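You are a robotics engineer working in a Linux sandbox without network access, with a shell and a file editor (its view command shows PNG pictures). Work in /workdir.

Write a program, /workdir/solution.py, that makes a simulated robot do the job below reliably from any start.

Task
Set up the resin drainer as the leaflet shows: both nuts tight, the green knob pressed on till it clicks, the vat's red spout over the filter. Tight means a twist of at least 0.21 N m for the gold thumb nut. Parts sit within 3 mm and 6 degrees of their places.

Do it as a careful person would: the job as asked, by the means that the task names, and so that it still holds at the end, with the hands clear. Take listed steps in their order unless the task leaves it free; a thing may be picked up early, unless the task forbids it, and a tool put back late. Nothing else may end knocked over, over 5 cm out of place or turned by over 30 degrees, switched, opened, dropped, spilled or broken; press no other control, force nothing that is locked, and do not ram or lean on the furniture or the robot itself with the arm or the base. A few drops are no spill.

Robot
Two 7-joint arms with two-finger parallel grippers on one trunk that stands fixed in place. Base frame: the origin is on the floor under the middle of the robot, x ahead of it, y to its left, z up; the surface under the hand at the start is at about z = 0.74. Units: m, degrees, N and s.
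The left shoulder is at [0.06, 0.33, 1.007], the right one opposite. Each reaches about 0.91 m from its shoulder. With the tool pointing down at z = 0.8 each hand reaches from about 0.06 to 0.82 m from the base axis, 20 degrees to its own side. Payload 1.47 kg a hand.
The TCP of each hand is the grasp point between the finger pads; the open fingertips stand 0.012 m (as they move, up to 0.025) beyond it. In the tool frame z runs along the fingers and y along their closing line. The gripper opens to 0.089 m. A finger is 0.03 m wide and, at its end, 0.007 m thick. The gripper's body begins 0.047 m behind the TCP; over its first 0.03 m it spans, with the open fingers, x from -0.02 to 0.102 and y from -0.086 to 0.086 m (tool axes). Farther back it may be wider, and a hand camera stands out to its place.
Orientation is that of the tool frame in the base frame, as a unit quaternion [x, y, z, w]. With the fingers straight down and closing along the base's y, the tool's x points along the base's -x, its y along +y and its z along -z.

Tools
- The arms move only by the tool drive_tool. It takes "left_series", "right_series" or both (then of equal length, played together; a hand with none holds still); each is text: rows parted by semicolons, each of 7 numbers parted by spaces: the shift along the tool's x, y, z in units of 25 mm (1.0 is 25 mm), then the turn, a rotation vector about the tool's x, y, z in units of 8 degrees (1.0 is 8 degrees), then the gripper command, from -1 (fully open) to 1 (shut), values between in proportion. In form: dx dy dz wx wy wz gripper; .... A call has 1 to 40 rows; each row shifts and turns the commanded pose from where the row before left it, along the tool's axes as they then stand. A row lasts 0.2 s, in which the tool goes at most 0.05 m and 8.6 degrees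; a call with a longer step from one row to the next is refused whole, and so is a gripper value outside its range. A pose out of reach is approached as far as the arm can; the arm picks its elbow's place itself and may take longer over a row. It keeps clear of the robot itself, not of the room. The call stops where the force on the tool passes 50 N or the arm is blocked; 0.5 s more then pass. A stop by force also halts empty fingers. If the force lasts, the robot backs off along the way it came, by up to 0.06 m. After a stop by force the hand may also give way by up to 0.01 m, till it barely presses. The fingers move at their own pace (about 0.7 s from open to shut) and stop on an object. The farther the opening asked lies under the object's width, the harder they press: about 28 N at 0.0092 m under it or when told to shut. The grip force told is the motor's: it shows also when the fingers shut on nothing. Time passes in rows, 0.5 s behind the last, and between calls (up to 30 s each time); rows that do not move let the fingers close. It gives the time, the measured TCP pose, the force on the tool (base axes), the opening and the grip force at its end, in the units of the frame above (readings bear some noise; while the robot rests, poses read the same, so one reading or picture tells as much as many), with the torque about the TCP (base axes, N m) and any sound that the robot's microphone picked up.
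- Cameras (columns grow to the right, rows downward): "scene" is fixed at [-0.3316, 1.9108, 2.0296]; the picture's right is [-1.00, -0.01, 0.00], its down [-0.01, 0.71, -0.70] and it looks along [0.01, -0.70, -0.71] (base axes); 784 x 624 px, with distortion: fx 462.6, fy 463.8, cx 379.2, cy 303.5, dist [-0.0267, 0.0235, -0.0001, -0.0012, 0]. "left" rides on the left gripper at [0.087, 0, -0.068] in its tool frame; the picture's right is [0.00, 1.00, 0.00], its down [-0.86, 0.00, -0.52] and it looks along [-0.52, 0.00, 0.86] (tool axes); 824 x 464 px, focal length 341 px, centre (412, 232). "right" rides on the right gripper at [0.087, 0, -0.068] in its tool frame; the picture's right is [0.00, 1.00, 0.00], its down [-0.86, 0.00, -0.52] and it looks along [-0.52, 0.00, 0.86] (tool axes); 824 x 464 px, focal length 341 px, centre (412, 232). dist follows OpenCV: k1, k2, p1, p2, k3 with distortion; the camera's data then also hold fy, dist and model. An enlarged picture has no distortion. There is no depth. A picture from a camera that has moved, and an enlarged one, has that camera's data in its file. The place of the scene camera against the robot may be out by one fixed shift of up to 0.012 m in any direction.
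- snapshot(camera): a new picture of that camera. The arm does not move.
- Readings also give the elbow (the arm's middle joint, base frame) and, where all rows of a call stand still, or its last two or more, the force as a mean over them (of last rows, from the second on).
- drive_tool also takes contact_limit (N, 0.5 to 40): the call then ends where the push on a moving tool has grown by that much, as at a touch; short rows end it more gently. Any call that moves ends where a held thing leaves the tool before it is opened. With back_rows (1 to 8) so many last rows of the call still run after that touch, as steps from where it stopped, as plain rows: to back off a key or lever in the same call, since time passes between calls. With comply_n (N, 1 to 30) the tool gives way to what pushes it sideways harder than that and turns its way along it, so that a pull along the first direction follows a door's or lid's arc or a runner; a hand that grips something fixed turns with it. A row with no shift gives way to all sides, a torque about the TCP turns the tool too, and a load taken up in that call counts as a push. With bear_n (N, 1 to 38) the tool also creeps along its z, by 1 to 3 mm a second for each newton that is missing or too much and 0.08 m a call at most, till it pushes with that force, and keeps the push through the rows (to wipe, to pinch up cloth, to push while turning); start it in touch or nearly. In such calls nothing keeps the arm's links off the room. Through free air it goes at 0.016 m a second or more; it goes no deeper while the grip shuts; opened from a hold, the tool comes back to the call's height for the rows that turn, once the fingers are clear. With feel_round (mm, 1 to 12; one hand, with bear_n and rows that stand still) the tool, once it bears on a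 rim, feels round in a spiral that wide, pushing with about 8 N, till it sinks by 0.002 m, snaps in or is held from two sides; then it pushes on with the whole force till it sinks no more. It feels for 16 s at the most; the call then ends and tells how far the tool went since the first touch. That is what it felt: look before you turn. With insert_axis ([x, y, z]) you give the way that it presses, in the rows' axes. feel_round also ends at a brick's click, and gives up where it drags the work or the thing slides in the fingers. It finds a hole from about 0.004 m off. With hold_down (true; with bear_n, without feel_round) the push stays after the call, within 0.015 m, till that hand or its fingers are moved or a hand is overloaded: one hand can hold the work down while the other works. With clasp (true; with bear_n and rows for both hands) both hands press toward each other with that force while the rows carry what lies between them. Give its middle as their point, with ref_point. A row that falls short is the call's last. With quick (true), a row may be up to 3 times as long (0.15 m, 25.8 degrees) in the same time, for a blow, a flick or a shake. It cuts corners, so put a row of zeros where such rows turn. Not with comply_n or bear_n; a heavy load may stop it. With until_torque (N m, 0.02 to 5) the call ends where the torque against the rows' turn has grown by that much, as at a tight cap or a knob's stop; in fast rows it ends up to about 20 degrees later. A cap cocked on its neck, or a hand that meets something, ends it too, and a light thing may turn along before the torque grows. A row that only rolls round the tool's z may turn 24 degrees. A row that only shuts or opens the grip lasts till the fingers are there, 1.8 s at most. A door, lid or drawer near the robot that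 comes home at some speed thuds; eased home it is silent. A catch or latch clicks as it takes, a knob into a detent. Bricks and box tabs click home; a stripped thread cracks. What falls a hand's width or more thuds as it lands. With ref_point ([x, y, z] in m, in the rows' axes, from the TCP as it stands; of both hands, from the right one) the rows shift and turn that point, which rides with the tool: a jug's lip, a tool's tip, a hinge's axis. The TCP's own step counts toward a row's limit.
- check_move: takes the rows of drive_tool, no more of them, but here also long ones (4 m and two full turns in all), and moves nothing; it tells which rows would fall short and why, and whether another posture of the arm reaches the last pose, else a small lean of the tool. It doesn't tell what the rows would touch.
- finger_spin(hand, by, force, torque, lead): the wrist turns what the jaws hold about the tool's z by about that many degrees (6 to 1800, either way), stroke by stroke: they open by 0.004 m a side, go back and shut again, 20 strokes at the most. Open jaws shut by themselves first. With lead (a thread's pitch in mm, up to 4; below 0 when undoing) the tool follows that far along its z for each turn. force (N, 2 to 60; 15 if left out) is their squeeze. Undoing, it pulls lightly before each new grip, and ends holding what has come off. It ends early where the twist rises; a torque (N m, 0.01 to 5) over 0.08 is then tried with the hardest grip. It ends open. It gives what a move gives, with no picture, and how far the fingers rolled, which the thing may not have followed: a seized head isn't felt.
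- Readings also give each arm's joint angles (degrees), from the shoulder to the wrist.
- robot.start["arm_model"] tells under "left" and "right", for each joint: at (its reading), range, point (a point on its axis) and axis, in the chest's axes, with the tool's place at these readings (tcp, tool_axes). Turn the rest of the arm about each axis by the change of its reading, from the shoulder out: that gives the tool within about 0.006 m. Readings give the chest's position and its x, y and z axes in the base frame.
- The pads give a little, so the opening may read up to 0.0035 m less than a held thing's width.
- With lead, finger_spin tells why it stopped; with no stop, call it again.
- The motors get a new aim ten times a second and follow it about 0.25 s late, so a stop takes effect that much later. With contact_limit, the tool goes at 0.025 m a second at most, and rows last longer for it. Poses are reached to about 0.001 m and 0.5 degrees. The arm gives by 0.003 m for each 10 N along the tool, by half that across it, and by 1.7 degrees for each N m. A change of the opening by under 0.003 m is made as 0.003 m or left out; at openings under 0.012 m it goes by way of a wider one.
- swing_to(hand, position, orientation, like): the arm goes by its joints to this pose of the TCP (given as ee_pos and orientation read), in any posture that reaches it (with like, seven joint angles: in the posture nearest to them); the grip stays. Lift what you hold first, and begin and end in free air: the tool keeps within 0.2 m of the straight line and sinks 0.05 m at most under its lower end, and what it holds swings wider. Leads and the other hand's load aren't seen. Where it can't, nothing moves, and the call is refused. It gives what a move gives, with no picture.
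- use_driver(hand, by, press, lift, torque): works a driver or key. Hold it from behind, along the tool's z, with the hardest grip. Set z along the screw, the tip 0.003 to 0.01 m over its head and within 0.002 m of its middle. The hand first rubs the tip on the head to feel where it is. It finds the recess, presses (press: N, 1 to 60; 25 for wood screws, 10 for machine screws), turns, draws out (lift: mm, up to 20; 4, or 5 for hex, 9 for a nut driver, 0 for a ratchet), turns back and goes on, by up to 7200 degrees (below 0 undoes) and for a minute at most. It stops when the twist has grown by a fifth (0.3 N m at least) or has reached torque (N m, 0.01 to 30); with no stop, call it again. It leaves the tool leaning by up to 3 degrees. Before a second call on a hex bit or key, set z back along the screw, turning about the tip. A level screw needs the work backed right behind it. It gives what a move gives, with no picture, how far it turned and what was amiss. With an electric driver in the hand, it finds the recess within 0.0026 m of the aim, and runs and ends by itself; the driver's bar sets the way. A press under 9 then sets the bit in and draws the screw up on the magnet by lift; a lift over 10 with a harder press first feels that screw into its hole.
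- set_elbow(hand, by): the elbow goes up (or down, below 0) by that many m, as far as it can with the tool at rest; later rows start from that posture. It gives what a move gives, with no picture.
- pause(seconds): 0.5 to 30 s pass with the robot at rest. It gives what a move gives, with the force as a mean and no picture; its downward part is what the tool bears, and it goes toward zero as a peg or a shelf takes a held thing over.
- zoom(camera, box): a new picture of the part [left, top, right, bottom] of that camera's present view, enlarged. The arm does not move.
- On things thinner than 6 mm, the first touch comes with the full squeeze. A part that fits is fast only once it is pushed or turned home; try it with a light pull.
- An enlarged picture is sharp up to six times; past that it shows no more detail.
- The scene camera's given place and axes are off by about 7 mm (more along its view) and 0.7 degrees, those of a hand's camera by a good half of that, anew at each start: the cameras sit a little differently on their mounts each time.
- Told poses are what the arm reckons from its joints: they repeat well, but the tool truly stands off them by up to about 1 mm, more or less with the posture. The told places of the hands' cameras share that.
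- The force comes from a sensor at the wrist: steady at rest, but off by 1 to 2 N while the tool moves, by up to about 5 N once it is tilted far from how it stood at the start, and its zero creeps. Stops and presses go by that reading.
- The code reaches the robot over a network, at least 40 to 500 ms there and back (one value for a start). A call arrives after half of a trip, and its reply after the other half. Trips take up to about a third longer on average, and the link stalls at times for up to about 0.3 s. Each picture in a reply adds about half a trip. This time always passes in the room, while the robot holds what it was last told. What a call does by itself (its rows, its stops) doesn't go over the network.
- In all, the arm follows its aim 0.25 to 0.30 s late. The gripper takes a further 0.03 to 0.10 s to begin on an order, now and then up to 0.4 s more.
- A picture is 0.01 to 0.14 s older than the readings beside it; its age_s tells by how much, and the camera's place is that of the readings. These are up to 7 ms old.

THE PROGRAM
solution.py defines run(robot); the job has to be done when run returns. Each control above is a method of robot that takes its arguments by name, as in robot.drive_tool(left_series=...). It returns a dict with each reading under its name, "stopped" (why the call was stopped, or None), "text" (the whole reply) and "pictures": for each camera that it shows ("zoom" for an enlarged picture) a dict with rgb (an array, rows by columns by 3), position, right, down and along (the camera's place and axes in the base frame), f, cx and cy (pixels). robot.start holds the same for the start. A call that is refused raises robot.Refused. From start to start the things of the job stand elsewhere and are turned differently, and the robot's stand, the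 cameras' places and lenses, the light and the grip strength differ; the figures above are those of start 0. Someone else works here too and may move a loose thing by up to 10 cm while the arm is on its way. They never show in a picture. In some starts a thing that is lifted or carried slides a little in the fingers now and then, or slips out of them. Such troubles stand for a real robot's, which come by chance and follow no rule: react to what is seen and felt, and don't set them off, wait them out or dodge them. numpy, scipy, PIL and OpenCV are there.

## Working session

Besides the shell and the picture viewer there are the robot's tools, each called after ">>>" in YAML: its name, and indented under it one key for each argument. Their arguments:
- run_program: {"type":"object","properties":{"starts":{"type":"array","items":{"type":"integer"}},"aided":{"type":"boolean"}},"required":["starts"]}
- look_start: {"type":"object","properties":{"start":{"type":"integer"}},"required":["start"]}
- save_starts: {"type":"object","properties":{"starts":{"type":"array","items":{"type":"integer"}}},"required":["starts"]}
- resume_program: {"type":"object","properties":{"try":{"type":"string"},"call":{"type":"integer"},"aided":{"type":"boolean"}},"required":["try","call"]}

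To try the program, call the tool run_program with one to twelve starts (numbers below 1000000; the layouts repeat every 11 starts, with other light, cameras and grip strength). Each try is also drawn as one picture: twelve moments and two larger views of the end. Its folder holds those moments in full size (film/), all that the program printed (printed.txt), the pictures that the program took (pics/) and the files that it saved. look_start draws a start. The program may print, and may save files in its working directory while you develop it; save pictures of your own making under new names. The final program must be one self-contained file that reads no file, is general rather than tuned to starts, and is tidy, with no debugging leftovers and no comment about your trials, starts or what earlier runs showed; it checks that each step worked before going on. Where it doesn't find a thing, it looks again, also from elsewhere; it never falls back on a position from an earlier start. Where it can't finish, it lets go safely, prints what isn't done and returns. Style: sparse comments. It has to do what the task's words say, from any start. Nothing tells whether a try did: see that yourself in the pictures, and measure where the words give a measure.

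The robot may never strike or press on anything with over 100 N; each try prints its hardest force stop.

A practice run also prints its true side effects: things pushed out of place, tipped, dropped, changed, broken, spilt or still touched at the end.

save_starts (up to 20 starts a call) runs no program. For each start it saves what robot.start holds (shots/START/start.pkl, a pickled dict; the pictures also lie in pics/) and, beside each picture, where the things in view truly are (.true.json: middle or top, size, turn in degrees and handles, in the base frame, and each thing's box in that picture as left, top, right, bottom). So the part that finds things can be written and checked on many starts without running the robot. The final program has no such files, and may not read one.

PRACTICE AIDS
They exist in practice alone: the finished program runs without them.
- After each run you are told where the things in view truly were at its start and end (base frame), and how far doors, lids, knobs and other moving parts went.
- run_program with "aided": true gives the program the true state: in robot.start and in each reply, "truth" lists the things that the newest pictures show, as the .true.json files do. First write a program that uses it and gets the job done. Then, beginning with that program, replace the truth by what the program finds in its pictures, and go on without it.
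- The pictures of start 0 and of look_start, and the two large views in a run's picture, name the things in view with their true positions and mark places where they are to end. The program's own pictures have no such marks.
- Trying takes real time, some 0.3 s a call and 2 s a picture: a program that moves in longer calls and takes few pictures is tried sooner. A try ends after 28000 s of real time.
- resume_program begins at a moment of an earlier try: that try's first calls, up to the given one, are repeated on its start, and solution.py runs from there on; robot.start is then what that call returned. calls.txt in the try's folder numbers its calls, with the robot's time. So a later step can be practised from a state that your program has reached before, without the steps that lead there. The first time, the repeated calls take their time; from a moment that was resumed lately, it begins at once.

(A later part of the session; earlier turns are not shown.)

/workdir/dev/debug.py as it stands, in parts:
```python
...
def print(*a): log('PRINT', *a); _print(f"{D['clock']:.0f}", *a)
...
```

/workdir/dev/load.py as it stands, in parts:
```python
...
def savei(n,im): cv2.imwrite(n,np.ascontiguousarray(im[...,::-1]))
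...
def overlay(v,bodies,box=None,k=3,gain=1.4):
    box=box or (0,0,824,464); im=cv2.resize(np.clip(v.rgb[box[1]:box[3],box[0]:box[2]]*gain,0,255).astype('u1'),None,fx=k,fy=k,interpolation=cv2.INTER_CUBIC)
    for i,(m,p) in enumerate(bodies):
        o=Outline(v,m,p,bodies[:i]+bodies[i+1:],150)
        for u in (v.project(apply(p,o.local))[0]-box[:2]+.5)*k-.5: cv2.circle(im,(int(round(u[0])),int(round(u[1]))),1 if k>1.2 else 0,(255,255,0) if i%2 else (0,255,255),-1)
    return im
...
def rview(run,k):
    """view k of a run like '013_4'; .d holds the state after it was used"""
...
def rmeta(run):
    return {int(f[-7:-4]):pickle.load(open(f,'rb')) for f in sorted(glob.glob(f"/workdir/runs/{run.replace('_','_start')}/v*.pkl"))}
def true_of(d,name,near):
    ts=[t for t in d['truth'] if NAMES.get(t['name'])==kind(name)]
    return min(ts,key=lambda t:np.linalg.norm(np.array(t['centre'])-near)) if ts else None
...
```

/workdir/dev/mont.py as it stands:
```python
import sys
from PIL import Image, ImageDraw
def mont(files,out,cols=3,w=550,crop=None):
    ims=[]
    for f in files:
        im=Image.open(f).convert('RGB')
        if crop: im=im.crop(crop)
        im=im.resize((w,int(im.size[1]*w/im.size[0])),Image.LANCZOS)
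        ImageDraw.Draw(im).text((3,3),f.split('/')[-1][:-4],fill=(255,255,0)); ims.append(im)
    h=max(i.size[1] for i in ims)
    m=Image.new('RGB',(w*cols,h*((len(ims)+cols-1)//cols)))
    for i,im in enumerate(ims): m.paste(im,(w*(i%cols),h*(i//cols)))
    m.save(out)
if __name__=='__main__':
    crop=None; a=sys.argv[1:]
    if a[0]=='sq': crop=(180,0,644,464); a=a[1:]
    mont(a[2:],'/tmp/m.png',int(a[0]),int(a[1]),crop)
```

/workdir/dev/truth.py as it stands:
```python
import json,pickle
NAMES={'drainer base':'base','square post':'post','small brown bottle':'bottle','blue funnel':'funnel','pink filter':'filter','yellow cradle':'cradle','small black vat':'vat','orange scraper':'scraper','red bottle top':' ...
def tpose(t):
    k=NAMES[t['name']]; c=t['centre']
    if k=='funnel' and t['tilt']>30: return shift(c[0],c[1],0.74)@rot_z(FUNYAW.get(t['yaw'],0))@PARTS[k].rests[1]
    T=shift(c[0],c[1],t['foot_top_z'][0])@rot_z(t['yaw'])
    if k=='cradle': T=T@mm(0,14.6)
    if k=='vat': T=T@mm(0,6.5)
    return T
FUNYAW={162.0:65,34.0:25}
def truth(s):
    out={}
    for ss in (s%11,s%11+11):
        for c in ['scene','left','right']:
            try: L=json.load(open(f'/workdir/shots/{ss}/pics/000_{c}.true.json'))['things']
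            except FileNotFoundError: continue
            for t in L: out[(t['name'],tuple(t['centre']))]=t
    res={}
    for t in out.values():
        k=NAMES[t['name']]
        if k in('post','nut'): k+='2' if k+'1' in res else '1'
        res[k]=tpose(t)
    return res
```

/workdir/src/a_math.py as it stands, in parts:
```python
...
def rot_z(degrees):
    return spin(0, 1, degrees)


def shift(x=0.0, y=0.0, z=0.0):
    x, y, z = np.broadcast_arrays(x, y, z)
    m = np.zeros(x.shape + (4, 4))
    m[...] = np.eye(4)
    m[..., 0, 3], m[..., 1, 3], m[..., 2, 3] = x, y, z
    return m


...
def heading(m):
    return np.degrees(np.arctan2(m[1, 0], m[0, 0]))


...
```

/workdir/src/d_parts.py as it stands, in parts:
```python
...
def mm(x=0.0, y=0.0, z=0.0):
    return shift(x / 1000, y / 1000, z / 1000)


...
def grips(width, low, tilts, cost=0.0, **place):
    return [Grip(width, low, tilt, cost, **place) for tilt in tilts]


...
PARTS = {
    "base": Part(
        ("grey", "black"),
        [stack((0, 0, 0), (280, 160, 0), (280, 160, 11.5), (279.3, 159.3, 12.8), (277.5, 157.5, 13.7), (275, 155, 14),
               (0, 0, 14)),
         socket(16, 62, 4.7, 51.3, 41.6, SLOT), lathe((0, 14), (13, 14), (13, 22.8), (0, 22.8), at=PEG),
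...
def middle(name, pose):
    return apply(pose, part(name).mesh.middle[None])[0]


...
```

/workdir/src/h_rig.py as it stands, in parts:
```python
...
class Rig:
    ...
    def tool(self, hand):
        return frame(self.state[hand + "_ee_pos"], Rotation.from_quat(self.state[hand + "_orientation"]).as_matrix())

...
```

```bash
cd /workdir && python3 dev/lg.py 028_45 927 976 -a | cut -c1-165;  python3 dev/lg.py 028_45 1010 1029 -a | cut -c1-165; python3 dev/mont.py 2 700 runs/028_start45/v16[4678]*.jpg runs/028_start45/v17[23]*.jpg
```

```text
 927.8 #462 drive l 5 p [671.5 -18.8 965.9] F [0.0 -0.4 0.2] w 30.4 0.0 q
 927.8 refit v161 base True [0.88] 283 tint 0.95 0.00 21 d[ 0. -0.1 0. ] 0.1deg T[ 0.4 0.3 -0.2] yaw 0.5
 927.8 refit v161 post1 True [0.93] 194 tint 0.71 0.20 39 d[-1. 0.1 1.6] 0.8deg T[0.1 0.4 2.1] tilt 0.7/0 yaw -0.0
 927.8 < confirm post1 seat d[-1. 0.1 1.6] 89.5deg
 927.8 > install ==== post2
 927.8 > fetch post2 r g13(45) 3.9+0.7=4.6 to [ 0.7 -0.2]
 931.8 #464 swing l p [ 416.6 328. 1162.7] F [-1.0 -0.3 0.3] w 30.4 0.1 [11 -25 -5 110 -7 90 -108]
 934.2 #465 swing l p [ 270.5 399.3 1160.5] F [0.2 -0.4 0.2] w 30.4 0.0 [-2 -46 -8 121 -6 104 -89]
 935.8 #466 drive r 1 p [ 269.9 -400.2 1160.1] F [-0.2 0.3 -0.5] w 36.0 0.1 q
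 938.5 #467 swing r p [ 525.9 -340. 1050.1] F [-0.7 -0.5 -0.8] w 36.0 0.1 [-5 -22 11 136 -31 41 -1]
 940.9 #468 swing r p [451.4 -47.3 899.8] F [-0.8 0.2 -1.4] w 36.0 0.0 [-4 2 23 151 -55 -24 31]
 942.8 #469 swing r p [476.7 -28.4 820.8] F [-0.8 0.3 -1.3] w 36.0 0.0 [8 22 20 149 -18 -32 -5]
 942.8 refit v162 post2 True [0.96] 241 tint 0.82 0.00 39 d[-2.3 0.4 0. ] 0.3deg T[-3.4 0.4 -0.3] tilt 90.0/90 yaw 0.3
 942.8 refit v162 base True [0.75] 431 tint 0.94 0.00 28 d[-3.4 1.4 -0. ] 0.1deg T[-3. 1.7 -0.2] yaw 0.6
 942.8 refit v162 block True [0.94] 267 tint 1.00 0.00 8 d[-4.1 2.8 0. ] 0.2deg T[-3.9 1.7 -0. ] yaw -0.1
 946.6 #471 drive r 9 {6} p [494.5 -6.7 791.1] F [-0.7 0.2 -1.4] w 36.0 0.0 q
 946.6 refit v163 post2 True [0.99] 291 tint 0.83 0.00 38 d[ 0.4 -0.3 0. ] 0.1deg T[-3. 0.1 -0.3] tilt 90.0/90 yaw 0.4
 949.6 #473 drive r 6 {6} p [508.4 8.4 770.3] F [-0.8 0.1 -1.2] w 36.0 0.0 q
 949.6 refit v164 post2 True [0.88] 283 tint 0.84 0.00 32 d[-0.4 -0.5 0. ] 0.0deg T[-3.4 -0.4 -0.3] tilt 90.0/90 yaw 0.4
 952.1 #475 drive r 1 p [508.4 8.1 770.6] F [-0.1 0.0 -1.1] w 20.1 27.1 q
 954.9 #476 drive r 9 p [508.1 7.7 838. ] F [-0.8 0.3 -3.0] w 20.1 26.8 q
 954.9 held v165 post2 [93 98] d[ 0.1 -0.8 0. ] 0.2deg T[-3.2 -0.4 -0.9] tilt 89.8/90 yaw -3.5
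 954.9 > insert ==
 959.8 #478 swing r p [ 473.3 110.2 1204.6] F [-0.7 0.3 -2.8] w 20.1 26.8 [10 -10 34 112 26 24 8]
 962.1 #479 swing r p [ 650.5 -184.3 1084.3] F [-0.3 0.4 -2.4] w 20.1 27.3 [-4 16 14 84 16 68 51]
 964.8 #480 swing r p [ 694.3 -221.5 928.4] F [-0.5 1.0 -2.4] w 20.1 27.1 [-13 40 12 76 38 73 71]
 964.8 held v166 post2 [72 95] d[ 0.3 0.7 -0. ] 0.5deg T[-0.2 -0.9 -1.9] tilt 0.7/0 yaw -0.4
 964.8 refit v166 base True [0.78] 309 tint 0.92 0.07 24 d[ 1.4 -2. 0. ] 0.2deg T[-1.6 -0.3 -0.2] yaw 0.4
 964.8 faint v166 filter tint 0.34 0.00 22
 968.4 #482 drive r 7 {4} p [ 696.1 -224.2 896.1] F [-0.5 0.8 -2.3] w 20.1 27.0 q
 968.4 held v167 post2 [73 90] SLID d[ 5.6 -0.2 4.5] 0.6deg T[-0.9 -2. -9.1] tilt 0.3/1 yaw -0.6
 968.4 refit v167 base True [0.82] 450 tint 0.88 0.04 40 d[0.1 0.5 0. ] 0.0deg T[-1.5 0.2 -0.2] yaw 0.4
 971.5 #485 drive r 2 {6} p [ 695.1 -223. 897.1] F [-0.5 1.0 -2.4] w 20.1 26.8 q
 973.5 #486 drive r 5 {4} p [ 696.1 -222.8 890.5] F [-0.5 1.0 -2.3] w 20.1 27.3 q
 975.3 #487 drive r 3 {4} p [ 696.7 -222.9 886.6] F [-0.8 0.9 -0.9] w 20.1 26.8 STOP3 
 975.3 < lower height 13.1 off [1. 0.5]
1013.3 #508 drive r 7 {4} p [ 696.3 -224.4 902. ] F [-0.5 1.0 -2.5] w 20.1 27.0 q
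1013.3 held v170 post2 [80 96] SLID d[5.6 0.4 5.9] 0.7deg T[ -0. -1.6 -16.8] tilt 0.4/1 yaw -0.6
1013.3 refit v170 base True [0.83] 420 tint 0.86 0.05 39 d[-0.3 0.1 0. ] 0.0deg T[-1.6 -0.4 -0.2] yaw 0.4
1016.4 #511 drive r 2 {6} p [ 696. -224.1 905.4] F [-0.4 1.0 -2.4] w 20.1 27.0 q
1018.5 #512 drive r 5 {4} p [ 696. -223.4 898.5] F [-0.3 0.9 -2.6] w 20.1 27.4 q
1020.1 #513 drive r 3 {4} p [ 695.8 -224. 886.9] F [-0.5 1.0 -2.5] w 20.1 27.5 q
1021.7 #514 drive r 15 {4} p [ 696.2 -224.2 886.7] F [-0.6 0.9 -1.0] w 20.1 27.1 STOP3 
1021.7 < lower height 5.4 off [1.2 0.3]
1023.5 #515 drive r 15 {9} p [ 695.7 -224.1 886.7] F [0.2 1.0 -0.6] w 20.1 27.0 STOP5 
1023.5 < lower height 5.3 off [0.6 0.2]
1023.5 held v172 post2 [67 70] d[-0.4 -0.2 -0.1] 0.1deg T[ -0.1 -1.3 -15.8] tilt 0.6/1 yaw -0.5
1023.5 > release ==
1025.9 #517 drive r 1 p [ 695.7 -224.2 886.8] F [-0.3 0.6 -0.7] w 30.4 0.1 q
1027.9 #518 drive r 5 p [ 695.4 -266.8 927.9] F [-0.6 1.2 -1.3] w 30.4 0.0 q
1027.9 refit v173 base True [0.74] 184 tint 0.91 0.07 24 d[-0.3 0.9 -0. ] 0.0deg T[-1.8 0.5 -0.2] yaw 0.4
1027.9 refit v173 post2 True [0.63] 216 tint 0.16 0.71 32 d[-0.4 -7.2 -2.3] 3.2deg T[ -2.1 14.3 -16.8] tilt 3.2/14 yaw 0.8
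1027.9 < confirm post2 seat d[-0.4 -7.2 -2.3] 179.6deg
1027.9 > install ==== cradle
1027.9 > fetch cradle r g41(0) 1.4+0.7=2.1 to [ 0.69 -0.11]
```

View /tmp/m.png

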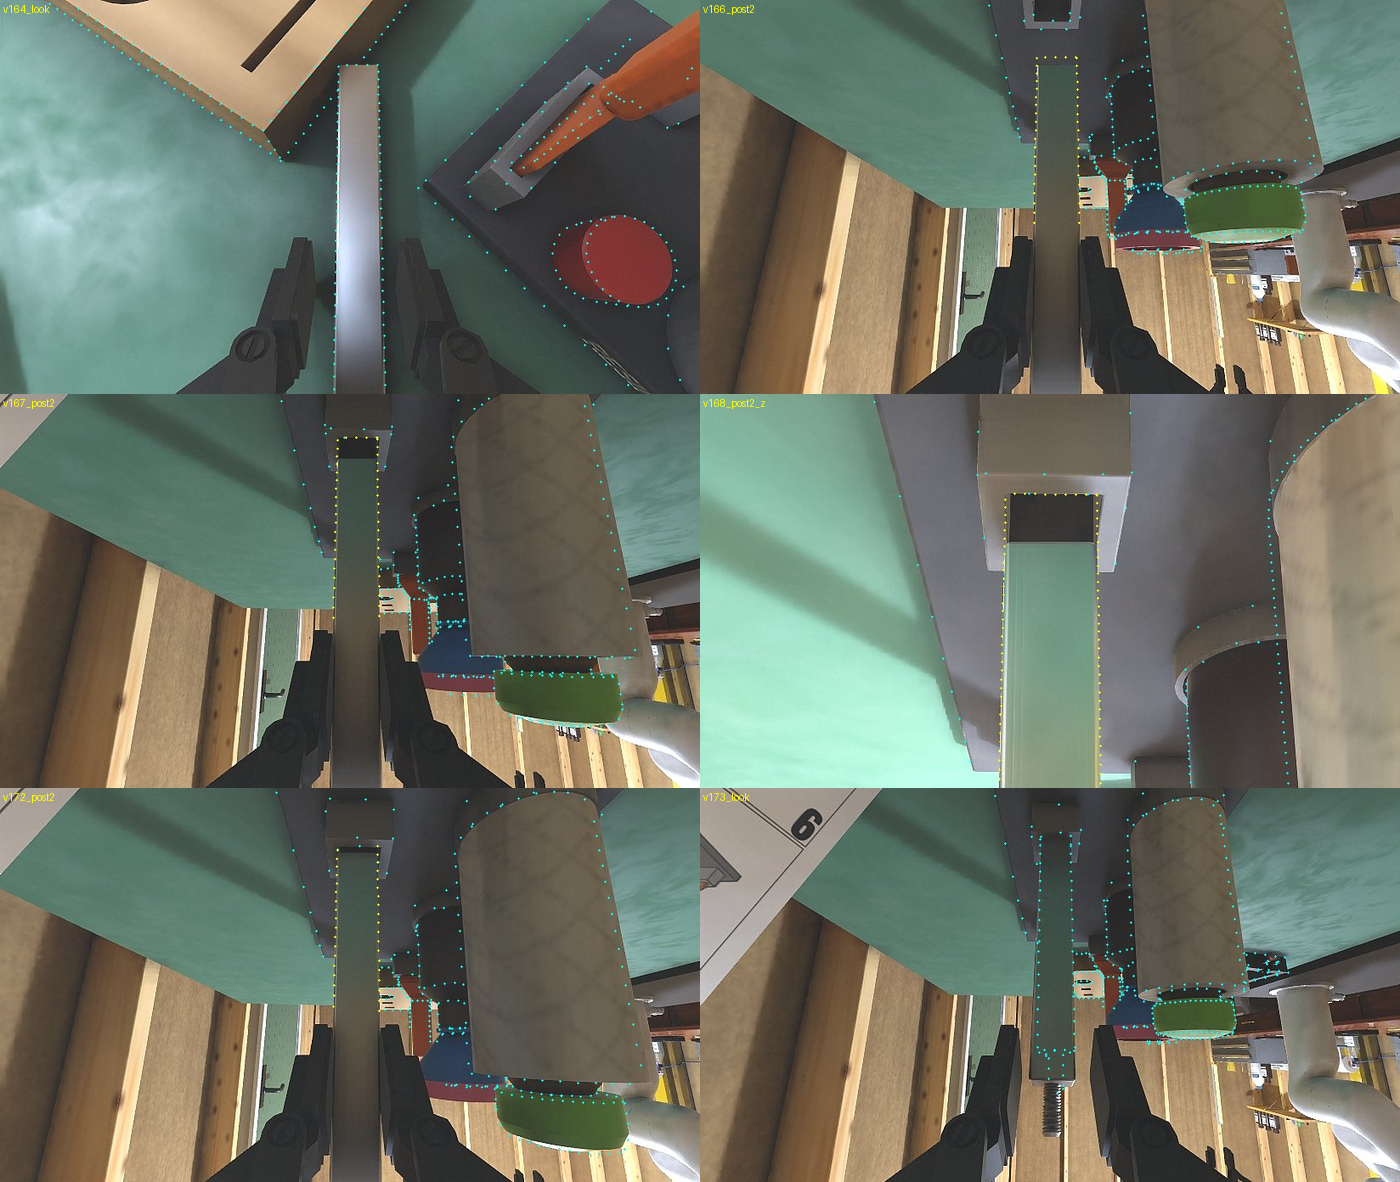

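```bash
cd /workdir && grep -H SLID runs/02[78]_*/log.txt | sed 's/runs\///; s/_start/_/; s/\/log.txt://; s/  */ /g' | cut -c1-140; python3 dev/lg.py 028_46 880 1210 | cut -c1-140 | awk '!/< lower/ || c++%6==0'
```

```text
027_38 392.1 held v87 funnel [161, 189] SLID d[2.5 0.2 2.8] 3.3deg T[-0.9 -0.3 1.5] tilt 3.4/4
027_38 440.3 held v100 roll [-1, 101] SLID d[ 6. 0.3 -4.3] 0.4deg T[-1.5 -4.4 5.4] tilt 0.2/0
027_38 776.2 held v172 cradle [74, 109] SLID d[-0.1 -1. 0.7] 0.1deg T[-1. 1.2 0.6] tilt 0.1/0 yaw 0.3
027_39 141.6 held v41 spindle [60, 95] SLID d[-0.3 -1.2 3.6] 0.3deg T[0.5 0.2 0.8] tilt 0.2/0
027_39 144.2 held v42 spindle [33, 96] SLID d[ 0.7 1.4 -3.9] 0.4deg T[0.4 1. 0.9] tilt 0.2/0
027_40 287.9 held v62 scraper [16, 52] SLID d[1.6 0.2 2.9] 0.6deg T[-2. 0.9 0.3] tilt 0.6/1 yaw 0.6
027_40 377.1 held v86 spindle [-23, 119] SLID d[0.8 1.6 0.4] 0.8deg T[ 0.3 -0. 0.7] tilt 0.7/0
027_40 379.9 held v87 spindle [-30, 119] SLID d[-0.4 -1.1 -0.2] 0.9deg T[ 0.1 -0.9 0.3] tilt 0.7/1
027_40 411.8 held v94 funnel [89, 115] SLID d[-2.8 0.1 1.4] 1.6deg T[-0.7 -2.9 1.7] tilt 66.7/65
027_40 469.2 held v104 roll [99, 146] SLID d[ 1.8 -0. -2.6] 0.2deg T[0.7 0.5 2.6] tilt 0.2/0
027_40 473.7 held v105 roll [82, 153] SLID d[-1.4 0.7 3.1] 3.7deg T[-0. -0.1 2.7] tilt 3.8/4
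027_40 491.9 held v109 roll [71, 98] SLID d[ 2.3 -0.1 -2.3] 1.0deg T[ 1.8 -0.9 5.7] tilt 1.0/0
027_40 543.8 held v123 knob [22, 38] SLID d[ 2.4 0.9 -1.8] 6.3deg T[-0. -0.3 2. ] tilt 6.4/0
027_40 755.6 held v162 post1 [48, 103] SLID d[-0.5 0.5 19.3] 0.2deg T[ 0.5 -1.3 -0.9] tilt 0.6/0 yaw 0.0
027_40 901.9 held v197 cradle [112, 146] SLID d[ 1.5 -2.2 -0.7] 0.3deg T[-1.1 0.5 1.2] tilt 0.5/0 yaw -0.3
027_42 344.2 held v80 roll [27, 115] SLID d[ 3.9 0.3 -2.6] 1.0deg T[-1.1 -2.7 4.7] tilt 1.0/0
027_43 266.5 held v63 roll [18, 110] SLID d[ 3.5 -0.5 -3.9] 0.5deg T[ 2.2 -0.3 4.9] tilt 0.2/0
028_41 410.8 held v95 scraper [-4, 79] SLID d[0.5 0.5 7.4] 6.8deg T[ 0.2 -0.2 0.5] tilt 6.6/5 yaw -0.5
028_41 620.3 held v150 roll [53, 140] SLID d[18.4 1.1 3.4] 19.5deg T[ 9.6 -14.4 10.8] tilt 19.8/0
028_41 691.6 held v161 roll [23, 136] SLID d[-23.6 -0.5 -24.2] 44.0deg T[-0.5 2.5 11.1] tilt 43.8/35
028_41 756.0 held v177 roll [31, 113] SLID d[ 9. 0.1 -4. ] 6.4deg T[-3.6 7.9 -1.1] tilt 6.4/179
028_41 762.8 held v178 roll [55, 145] SLID d[-1.7 -0.1 -1.1] 5.3deg T[-3.4 8. 0.8] tilt 1.2/179
028_411512.7 held v322 vat [-100, 176] SLID d[ 2.3 -0.2 3.6] 0.5deg T[ 0.1 0.5 -0.3] tilt 25.7/26 yaw -0.6
028_43 272.9 held v63 roll [27, 124] SLID d[ 3.2 -0.6 -3.5] 0.5deg T[ 1.8 -0.4 4.7] tilt 0.5/0
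028_43 539.4 held v119 post2 [59, 87] SLID d[-3.6 0.8 3.9] 0.7deg T[-1.2 0.5 -2.9] tilt 1.0/0 yaw -0.1
028_45 564.0 held v103 roll [42, 99] SLID d[ 5.6 -0.1 -3.5] 0.3deg T[-1.1 5.6 3.2] tilt 0.3/0
028_45 968.4 held v167 post2 [73, 90] SLID d[ 5.6 -0.2 4.5] 0.6deg T[-0.9 -2. -9.1] tilt 0.3/1 yaw -0.6
028_451013.3 held v170 post2 [80, 96] SLID d[5.6 0.4 5.9] 0.7deg T[ -0. -1.6 -16.8] tilt 0.4/1 yaw -0.6
028_451105.7 held v182 cradle [-122, 171] SLID d[3.6 0.5 0. ] 9.1deg T[-0.9 0.4 -0.7] tilt 8.9/9 yaw 0.3
028_451408.4 held v205 cradle [-28, 73] SLID d[-0.6 -1.1 -1.7] 2.5deg T[-1. 0.3 -0.4] tilt 2.5/3 yaw -0.0
028_451412.3 held v206 cradle [53, 86] SLID d[-0.3 1.2 0.5] 0.2deg T[-0.5 0.5 -0.2] tilt 0.2/0 yaw 0.3
028_451480.1 held v210 cradle [40, 57] SLID d[0.5 0.1 0.2] 0.1deg T[-0.9 0.8 -0.9] tilt 0.2/0 yaw 0.3
028_451512.1 held v212 cradle [55, 69] SLID d[-0. 0.3 -0.7] 0.1deg T[-1.1 0.2 -0.5] tilt 0.1/0 yaw 0.0
028_451578.6 held v216 cradle [63, 89] SLID d[-0.2 -0.2 0.3] 0.1deg T[-1.4 0.4 -1.1] tilt 0.4/1 yaw 0.6
028_451641.8 held v219 cradle [50, 88] SLID d[ 0.1 -0.1 0.3] 0.1deg T[-0.8 0.5 -0.8] tilt 2.0/2 yaw -0.3
028_451646.0 held v220 cradle [50, 101] SLID d[-0.4 0.7 -0.4] 0.0deg T[-1.1 -0.2 -0.3] tilt 0.2/0 yaw 0.2
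028_451805.1 held v229 cradle [49, 71] SLID d[ 0.1 0. -0.4] 0.3deg T[-0.8 -0. -1.1] tilt 1.9/2 yaw -0.1
028_451808.8 held v230 cradle [57, 117] SLID d[-0.4 0.1 0.1] 0.1deg T[-1. 0.1 -0.3] tilt 0.4/0 yaw -0.1
028_451842.4 held v232 cradle [59, 94] SLID d[-0.1 -0. 0.2] 0.2deg T[-0.6 0. -0.5] tilt 0.1/0 yaw -0.0
028_451959.5 held v243 cradle [-118, 164] SLID d[-4.8 -0.4 -0.9] 11.8deg T[-0.8 -0.8 -1. ] tilt 11.1/11 yaw 0.5
028_46 57.3 held v13 cap [28, 46] SLID d[-2.1 -0.7 2.4] 1.2deg T[-0.8 -1.4 -2.7] tilt 1.1/0
028_46 615.7 held v124 scraper [60, 103] SLID d[-1.5 0.1 1.8] 0.7deg T[-0.1 -0.5 -1.2] tilt 91.3/90 yaw -11.0
028_46 806.5 held v177 roll [44, 147] SLID d[10.4 0.2 1.3] 10.0deg T[-1.6 -9. 6.4] tilt 10.1/0
028_461112.1 held v228 roll [59, 98] SLID d[-2.8 -0.1 -2. ] 0.4deg T[ 0.5 -5.7 5.2] tilt 0.5/5
028_461245.7 held v254 roll [35, 91] SLID d[ 6.8 0.2 -3.5] 2.5deg T[-6.8 -3. 3.5] tilt 2.3/0
028_47 256.9 held v63 roll [51, 147] SLID d[ 6.2 -0.1 -3.7] 1.0deg T[ 5.5 -3.8 3.8] tilt 1.1/0
028_47 823.4 held v176 nut2 [28, 48] SLID d[-2. 1. 2.8] 0.5deg T[-0.3 -0.4 -3.3] tilt 0.5/180
 881.7 < lower height 134.7 off [-0.6 -0.4]
 902.9 < lower height 134.7 off [ 0.2 -0.2]
 924.5 < lower height 136.0 off [-0.2 -0. ]
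 945.9 < lower height 135.7 off [-0.1 -0. ]
 967.9 < lower height 134.8 off [-0.7 -0.2]
 982.9 PRINT the roll does not go into its place; trying again
 987.5 refit v208 spindle None [] 380 tint 0.00 0.00 0 d[0. 0. 0.] 0.0deg T[-0.4 -0.7 -0.5] tilt 0.1/0
 990.9 < lower height 135.9 off [ 0.5 -0. ]
1006.5 < lower height 135.3 off [ 0.2 -0.8]
1027.9 < lower height 136.2 off [ 0.2 -0.6]
1032.6 held v214 roll [106 115] d[-1.7 0.6 -0.4] 2.0deg T[ 0.6 -10.3 4.4] tilt 1.8/11
1035.6 held v216 roll [107 119] d[ 1.6 -0.4 0.4] 1.5deg T[ 1.5 -11.6 5.2] tilt 1.5/10
1049.1 < lower height 136.1 off [0.7 0.1]
1056.2 held v218 roll [91 97] d[-1.6 0. 0.3] 0.7deg T[ 1.1 -9.9 5.2] tilt 0.7/7
1059.4 refit v220 spindle None [] 351 tint 0.00 0.00 0 d[0. 0. 0.] 0.0deg T[ 0.5 -0.2 0.5] tilt 0.1/0
1070.8 < lower height 134.6 off [-0.1 -0.2]
1083.9 refit v224 spindle None [] 368 tint 0.00 0.00 0 d[0. 0. 0.] 0.0deg T[ 0.5 -0. 0.5] tilt 0.1/0
1088.5 refit v226 spindle True [0.35] 91 tint 0.00 0.00 0 d[-0.6 2.1 0. ] 0.0deg T[-0.1 2.1 0.5] tilt 0.1/0
1097.0 < lower height 133.4 off [-0.6 -0.1]
1112.1 held v228 roll [59 98] SLID d[-2.8 -0.1 -2. ] 0.4deg T[ 0.5 -5.7 5.2] tilt 0.5/5
1115.1 held v230 roll [100 109] d[1.8 0. 0.9] 2.2deg T[ 0.3 -7.6 5.8] tilt 2.1/4
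1115.1 refit v230 spindle True [0.43] 67 tint 0.00 0.00 0 d[-0.5 -0.7 -0. ] 0.0deg T[-0.6 1.3 -0.5] tilt 0.1/0
1119.7 held v232 roll [104 102] d[-1.6 -0.3 -0.5] 1.1deg T[ 0.3 -6.8 4.8] tilt 1.4/7
1119.7 refit v232 spindle None [] 354 tint 0.00 0.00 0 d[0. 0. 0.] 0.0deg T[-0.6 1.3 -0.5] tilt 0.1/0
1124.5 refit v234 spindle None [] 347 tint 0.00 0.00 0 d[0. 0. 0.] 0.0deg T[-0.6 1.3 -0.5] tilt 0.1/0
1132.7 < lower height 122.2 off [ 0.4 -0.4]
1151.9 refit v238 spindle None [] 354 tint 0.00 0.00 0 d[0. 0. 0.] 0.0deg T[-0.8 2.2 -0.5] tilt 0.1/0
1157.3 < lower height 122.3 off [ 0. -0.1]
1173.9 < lower height 122.0 off [-0.3 0.1]
1179.1 refit v242 spindle None [] 341 tint 0.00 0.00 0 d[0. 0. 0.] 0.0deg T[-0.7 2.4 -0.5] tilt 0.1/0
1199.0 < lower height 122.4 off [0.4 0.5]
1204.3 PRINT the roll does not go into its place; trying again
1208.0 held v244 roll [91 91] d[-3. -0.6 -1. ] 2.8deg T[ 0.7 -2.1 4.5] tilt 2.7/3
```

```bash
cd /workdir && grep -E "refit .* cradle" runs/028_start43/log.txt | awk '$1>985' | sed 's/  */ /g' | awk 'NR%9==1' | cut -c1-150; grep -E "circle" runs/028_start43/log.txt | awk '$1>985 && $1<1060' | sed 's/  */ /g'; cat src/e_view.py | sed -n 95,204p
```

```text
1020.0 refit v189 cradle True [0.92] 310 tint 0.87 0.00 8 d[0.6 0.2 0.7] 0.2deg T[0.3 0.9 0.6] tilt 0.2/0 yaw -0.3
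1155.5 refit v198 cradle True [0.92] 309 tint 0.87 0.00 8 d[ 0.1 -0.3 -0.1] 0.1deg T[0.4 0.1 0.7] tilt 0.3/0 yaw -0.1
1292.7 refit v207 cradle True [0.9] 306 tint 0.79 0.00 10 d[ 0.5 -0.1 0. ] 0.2deg T[0.5 0.7 0.6] tilt 0.3/0 yaw 0.5
1431.0 refit v216 cradle True [0.87] 308 tint 0.77 0.00 10 d[-0.2 -0.1 0.2] 0.1deg T[0.3 0.5 0.6] tilt 0.2/0 yaw 0.5
1578.7 refit v228 cradle True [0.88] 304 tint 0.79 0.00 10 d[ 0.2 -0.2 0. ] 0.3deg T[0.1 0.6 0.5] tilt 0.3/0 yaw 0.4
1716.5 refit v237 cradle True [0.88] 299 tint 0.78 0.00 10 d[-0. -0. -0.4] 0.3deg T[0. 0.5 0.4] tilt 0.2/0 yaw 0.3
1852.9 refit v246 cradle True [0.89] 310 tint 0.87 0.00 9 d[ 0.4 0.2 -0. ] 0.2deg T[0.6 0.9 0.5] tilt 0.2/0 yaw 0.4
1991.9 refit v255 cradle True [0.92] 302 tint 0.88 0.00 9 d[-0.5 -0.4 0.2] 0.3deg T[-0. 0.9 0.6] tilt 0.4/0 yaw 0.4
1013.7 < circle -127.4 False twist 0.030 
1020.0 < circle 127.4 False twist 0.030 
1029.0 < circle -127.7 False twist 0.037 
1035.1 < circle 127.7 False twist 0.030 
1044.5 < circle -127.5 False twist 0.041 
1050.5 < circle 127.3 False twist 0.010 
1059.3 < circle -127.6 False twist 0.064 
        uv, depth = self.project(points)
        out, bodies = self.shaded(points, self.arm).any(1), self.screens + bodies
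        bounds = np.array([[*apply(pose, mesh.middle[None])[0], mesh.radius] for mesh, pose in bodies])
        for k in np.flatnonzero(self.shaded(points, bounds).any(0)):
            mesh, pose = bodies[k]
            t, z = self.project(apply(pose, mesh.facing(self.eye(pose))[0]))
            t, z = t[z.min(1) > 0.005], z[z.min(1) > 0.005]
            if not len(t):
                continue
            near = np.flatnonzero(~out & ((uv >= t.min((0, 1))) & (uv <= t.max((0, 1)))).all(1))
            corners = np.concatenate([t, np.ones((len(t), 3, 1))], 2)
            flat = np.abs(np.linalg.det(corners)) < 1e-3
            if not len(near) or flat.all():
                continue
            weights = np.linalg.inv(corners[~flat]).transpose(2, 1, 0).astype(np.float32)
            w = np.column_stack([uv[near], np.ones(len(near))]).astype(np.float32) @ weights
            i, j = np.nonzero(w.min(0) >= 0)
            nearness = (w[:, i, j].T / z[~flat][j]).sum(1)
            out[near[i[nearness * (depth[near[i]] - 0.002) > 1]]] = True
        return out

    def cover(self, bodies, balls=()):
        """A mask of the bodies and balls, a little wide."""
        mask = np.zeros(self.hue.shape, np.uint8)
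        for mesh, pose in bodies:
            t, z = self.project(apply(pose, mesh.facing(self.eye(pose))[0]))
            for corners in t[z.min(1) > 0.005].round().astype(np.int32):
                cv2.fillConvexPoly(mask, corners, 1)
        for ball in balls:
            uv, depth = self.project(ball[:3])
            if depth > ball[3]:
                cv2.circle(mask, (int(uv[0]), int(uv[1])), int(1.2 * self.f * ball[3] / depth), 1, -1)
        return cv2.dilate(mask, np.ones((7, 7), np.uint8)).astype(np.float32)

    def plan(self, image, z, corner, cell, shape):
        """The image as it lies on the level z: rows along x, columns along y."""
        camera = self.camera
        lens = np.array([[self.f, 0, self.centre[0]], [0, self.f, self.centre[1]], [0, 0, 1]])
        warp = lens @ camera[:3, :3].T @ np.column_stack([Y * cell, X * cell, [*corner, z] - camera[:3, 3]])
        ahead = warp[2, 0] * np.arange(shape[1]) + warp[2, 1] * np.arange(shape[0])[:, None] + warp[2, 2] > 0.03
        flat = cv2.warpPerspective(image, warp, shape[::-1], flags=cv2.INTER_LINEAR | cv2.WARP_INVERSE_MAP)
        return flat * ahead[..., None]

    def sample(self, image, uv):
        uv = uv.astype(np.float32)
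        return cv2.remap(image, uv[..., 0], uv[..., 1], cv2.INTER_LINEAR, borderMode=cv2.BORDER_REPLICATE)


class Outline:
    """Points on the edges that a body shows in a view, and the contrast met across each.

    With colours, an edge counts only if one of them lies beside it."""

    def __init__(self, view, mesh, pose, others, count=900, colours=()):
        self.view, self.colours = view, colours
        shown = mesh.facing(view.eye(pose))[1]
        uv, depth = view.project(apply(pose, mesh.edges[shown]))
        length = np.linalg.norm(uv[:, 1] - uv[:, 0], axis=1) * (depth.min(1) > 0.03)
        total = np.concatenate([[0], np.cumsum(length)])
        marks = np.arange(1.0, total[-1], max(3.0, total[-1] / 8000))
        k = np.searchsorted(total, marks) - 1
        share = ((marks - total[k]) / length[k])[:, None]
        local = mesh.edges[shown[k], 0] * (1 - share) + mesh.edges[shown[k], 1] * share
        world = apply(pose, local)
        keep = np.flatnonzero(view.inside(view.project(world)[0], 4))
        keep = keep[::len(keep) // count + 1]
        keep = keep[~view.hidden(world[keep], [(mesh, pose), *others])]
        self.local, self.along = local[keep], unit(uv[k[keep], 1] - uv[k[keep], 0])
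        self.across = self.along[:, ::-1] * [1, -1]

    def scan(self, pose, reach):
        """Read the contrast up to reach (m) to both sides of the edges at this pose."""
        view, camera = self.view, self.view.camera
        self.world = apply(pose, self.local)
        uv, depth = view.project(self.world)
        self.scale = view.f / np.maximum(depth, 0.03)
        self.pixels = int(np.clip(reach * np.median(self.scale), 3, 70))
        steps = np.arange(-self.pixels - 1, self.pixels + 2)[:, None]
        line = uv[:, None] + steps * self.across[:, None]
        profile = sum(view.sample(view.tone, line + s * self.along[:, None]) for s in (-1.5, 0, 1.5)) / 3
        self.contrast = np.linalg.norm(profile[:, 2:] - profile[:, :-2], axis=2) * view.inside(line[:, 1:-1], 1)
        if self.colours and len(line):
            where = np.clip(line[:, 1:-1] + 0.5, 0, view.size - 1).astype(int)
            own = cv2.dilate(view.colour(self.colours, (where[..., 1], where[..., 0])), np.ones((1, 5), np.uint8))
            self.contrast *= np.clip(1 + own - np.median(own.max(1)), 0.02, 1)
        tilt = -(self.across * (uv - view.centre)).sum(1) / view.f
        self.slope = np.column_stack([self.across, tilt]) @ camera[:3, :3].T * self.scale[:, None]

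    def jacobian(self, origin):
        """Pixels across each edge per shift and turn of the body about origin."""
        return np.hstack([self.slope, np.cross(self.world - origin, self.slope)])

    def merit(self):
        """How much of an edge there is at each offset."""
        c = self.contrast
        ridge = c - 0.7 * cv2.blur(c, (9, 1))
        return np.sqrt(np.clip(ridge / 1.2, 0, 1)).astype(np.float32)

    def nearest(self):
        """Offset (pixels) of the best edge near each point, and a weight for it."""
        c, rows = self.contrast, np.arange(len(self.contrast))
        offsets = np.arange(1, c.shape[1] - 1) - self.pixels
        peak = (c[:, 1:-1] >= c[:, :-2]) & (c[:, 1:-1] > c[:, 2:])
        score = peak * np.sqrt(c[:, 1:-1]) * np.exp(-(offsets / self.pixels) ** 2)
        k = score.argmax(1)
        a, b, d = c[rows, k], c[rows, k + 1], c[rows, k + 2]
        found = offsets[k] + np.clip(0.5 * (a - d) / np.minimum(a - 2 * b + d, -1e-6), -0.5, 0.5)
        return found, np.clip((b - 0.2) / 0.5, 0, 1) * peak[rows, k]
```

```bash
cd /workdir && cat > /tmp/t.py <<'EOF'
exec(open('/workdir/dev/load.py').read())
ims=[]
for run,k in (('027_38',100),('027_42',80),('028_47',63),('028_46',177),('027_40',104),('028_45',103)):
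    v=rview(run,k); d=v.d; t=true_of(d,'roll',v.tool[:3,3]); P=v.tool@d['held'][1]
    T=shift(*(np.array(t['centre'])-middle('roll',P)))@P
    if t['tilt']==0: T=shift(*t['centre'])@rot_z(heading(P))@mm(z=-55)
    print(run,k,v.opening,t['size'] if 'size' in t else t, PARTS['roll'].grips[d['held'][2]].tilt)
    ims.append(cv2.resize(overlay(v,[(PARTS['pinched roll'].mesh,T)],(162,0,662,464),1.5,1.0),(560,520)))
savei('/tmp/m.png',np.vstack([np.hstack(ims[:3]),np.hstack(ims[3:])]))
EOF
python3 /tmp/t.py
```

```text
Traceback (most recent call last):
  File "/tmp/t.py", line 4, in <module>
    v=rview(run,k); d=v.d; t=true_of(d,'roll',v.tool[:3,3]); P=v.tool@d['held'][1]
                                                                      ~~~~~~~~~^^^
TypeError: 'NoneType' object is not subscriptable
```

View /tmp/m.png

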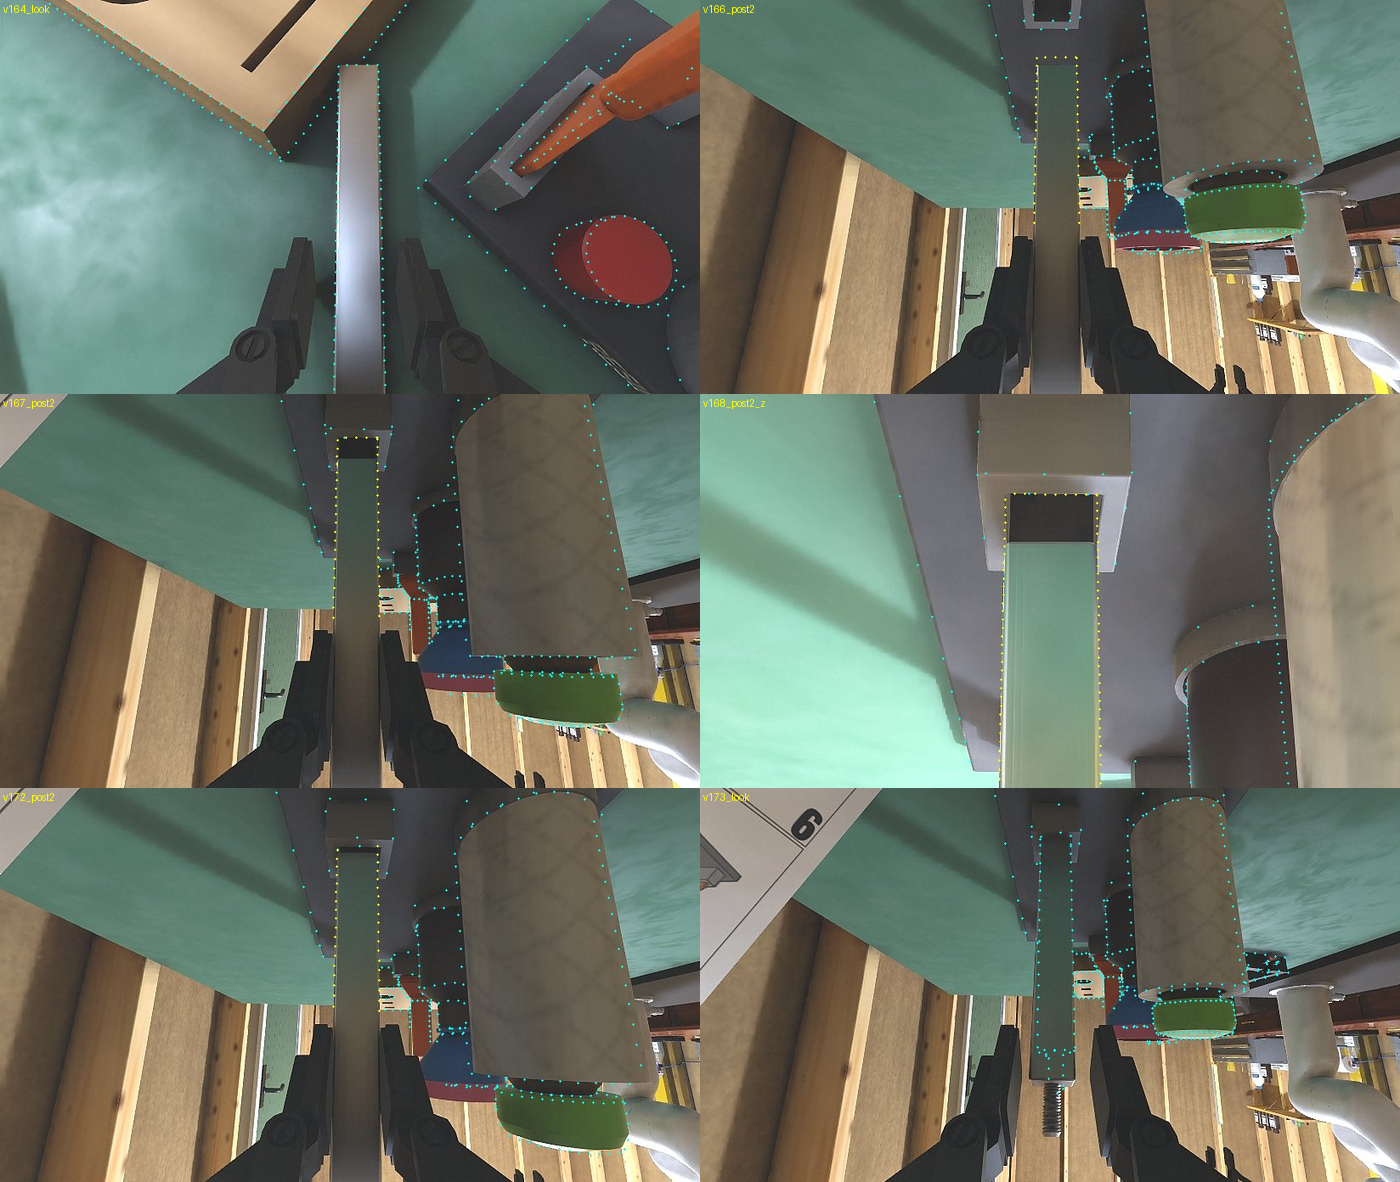

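```bash
cd /workdir && cat > /tmp/t.py <<'EOF'
exec(open('/workdir/dev/load.py').read())
ims=[]
for run,k in (('027_38',99),('027_38',100),('028_47',63),('028_46',177),('027_40',104),('028_45',103)):
    M=rmeta(run); v=rview(run,k); d=v.d; j=max(j for j in M if j<k and M[j]['held'] and M[j]['held'][0]=='roll') if k!=177 else k
    if v.zoomed: v=rview(run,k-1); d=v.d
    t=true_of(d,'roll',v.tool[:3,3]); P=v.tool@M[j]['held'][1]
    T=shift(*t['centre'])@rot_z(heading(P))@mm(z=-55)
    print(run,k,v.opening,{a:b for a,b in t.items() if a in('size','tilt')}, PARTS['roll'].grips[M[j]['held'][2]].tilt,(middle('roll',P)-t['centre'])*1000)
    ims.append(cv2.resize(overlay(v,[(PARTS['pinched roll'].mesh,T)],(162,0,662,464),1.5,1.0),(560,520)))
savei('/tmp/m.png',np.vstack([np.hstack(ims[:3]),np.hstack(ims[3:])]))
EOF
python3 /tmp/t.py
```

```text
027_38 99 0.0528 {'size': [0.058, 0.058, 0.11], 'tilt': 0} -15 [-0.076  0.047  0.683]
027_38 100 0.0576 {'size': [0.058, 0.058, 0.11], 'tilt': 0} -15 [ 0.085  0.181 -0.316]
028_47 63 0.0571 {'size': [0.058, 0.058, 0.11], 'tilt': 0} 0 [ 0.179 -0.633  0.093]
028_46 177 0.0567 {'size': [0.058, 0.058, 0.11], 'tilt': 0} -45 [-1.618 -9.013  6.44 ]Traceback (most recent call last):
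  File "/tmp/t.py", line 4, in <module>
    M=rmeta(run); v=rview(run,k); d=v.d; j=max(j for j in M if j<k and M[j]['held'] and M[j]['held'][0]=='roll') if k!=177 else k
                                           ~~~^^^^^^^^^^^^^^^^^^^^^^^^^^^^^^^^^^^^^^^^^^^^^^^^^^^^^^^^^^^^^^^^^^
ValueError: max() iterable argument is empty
```

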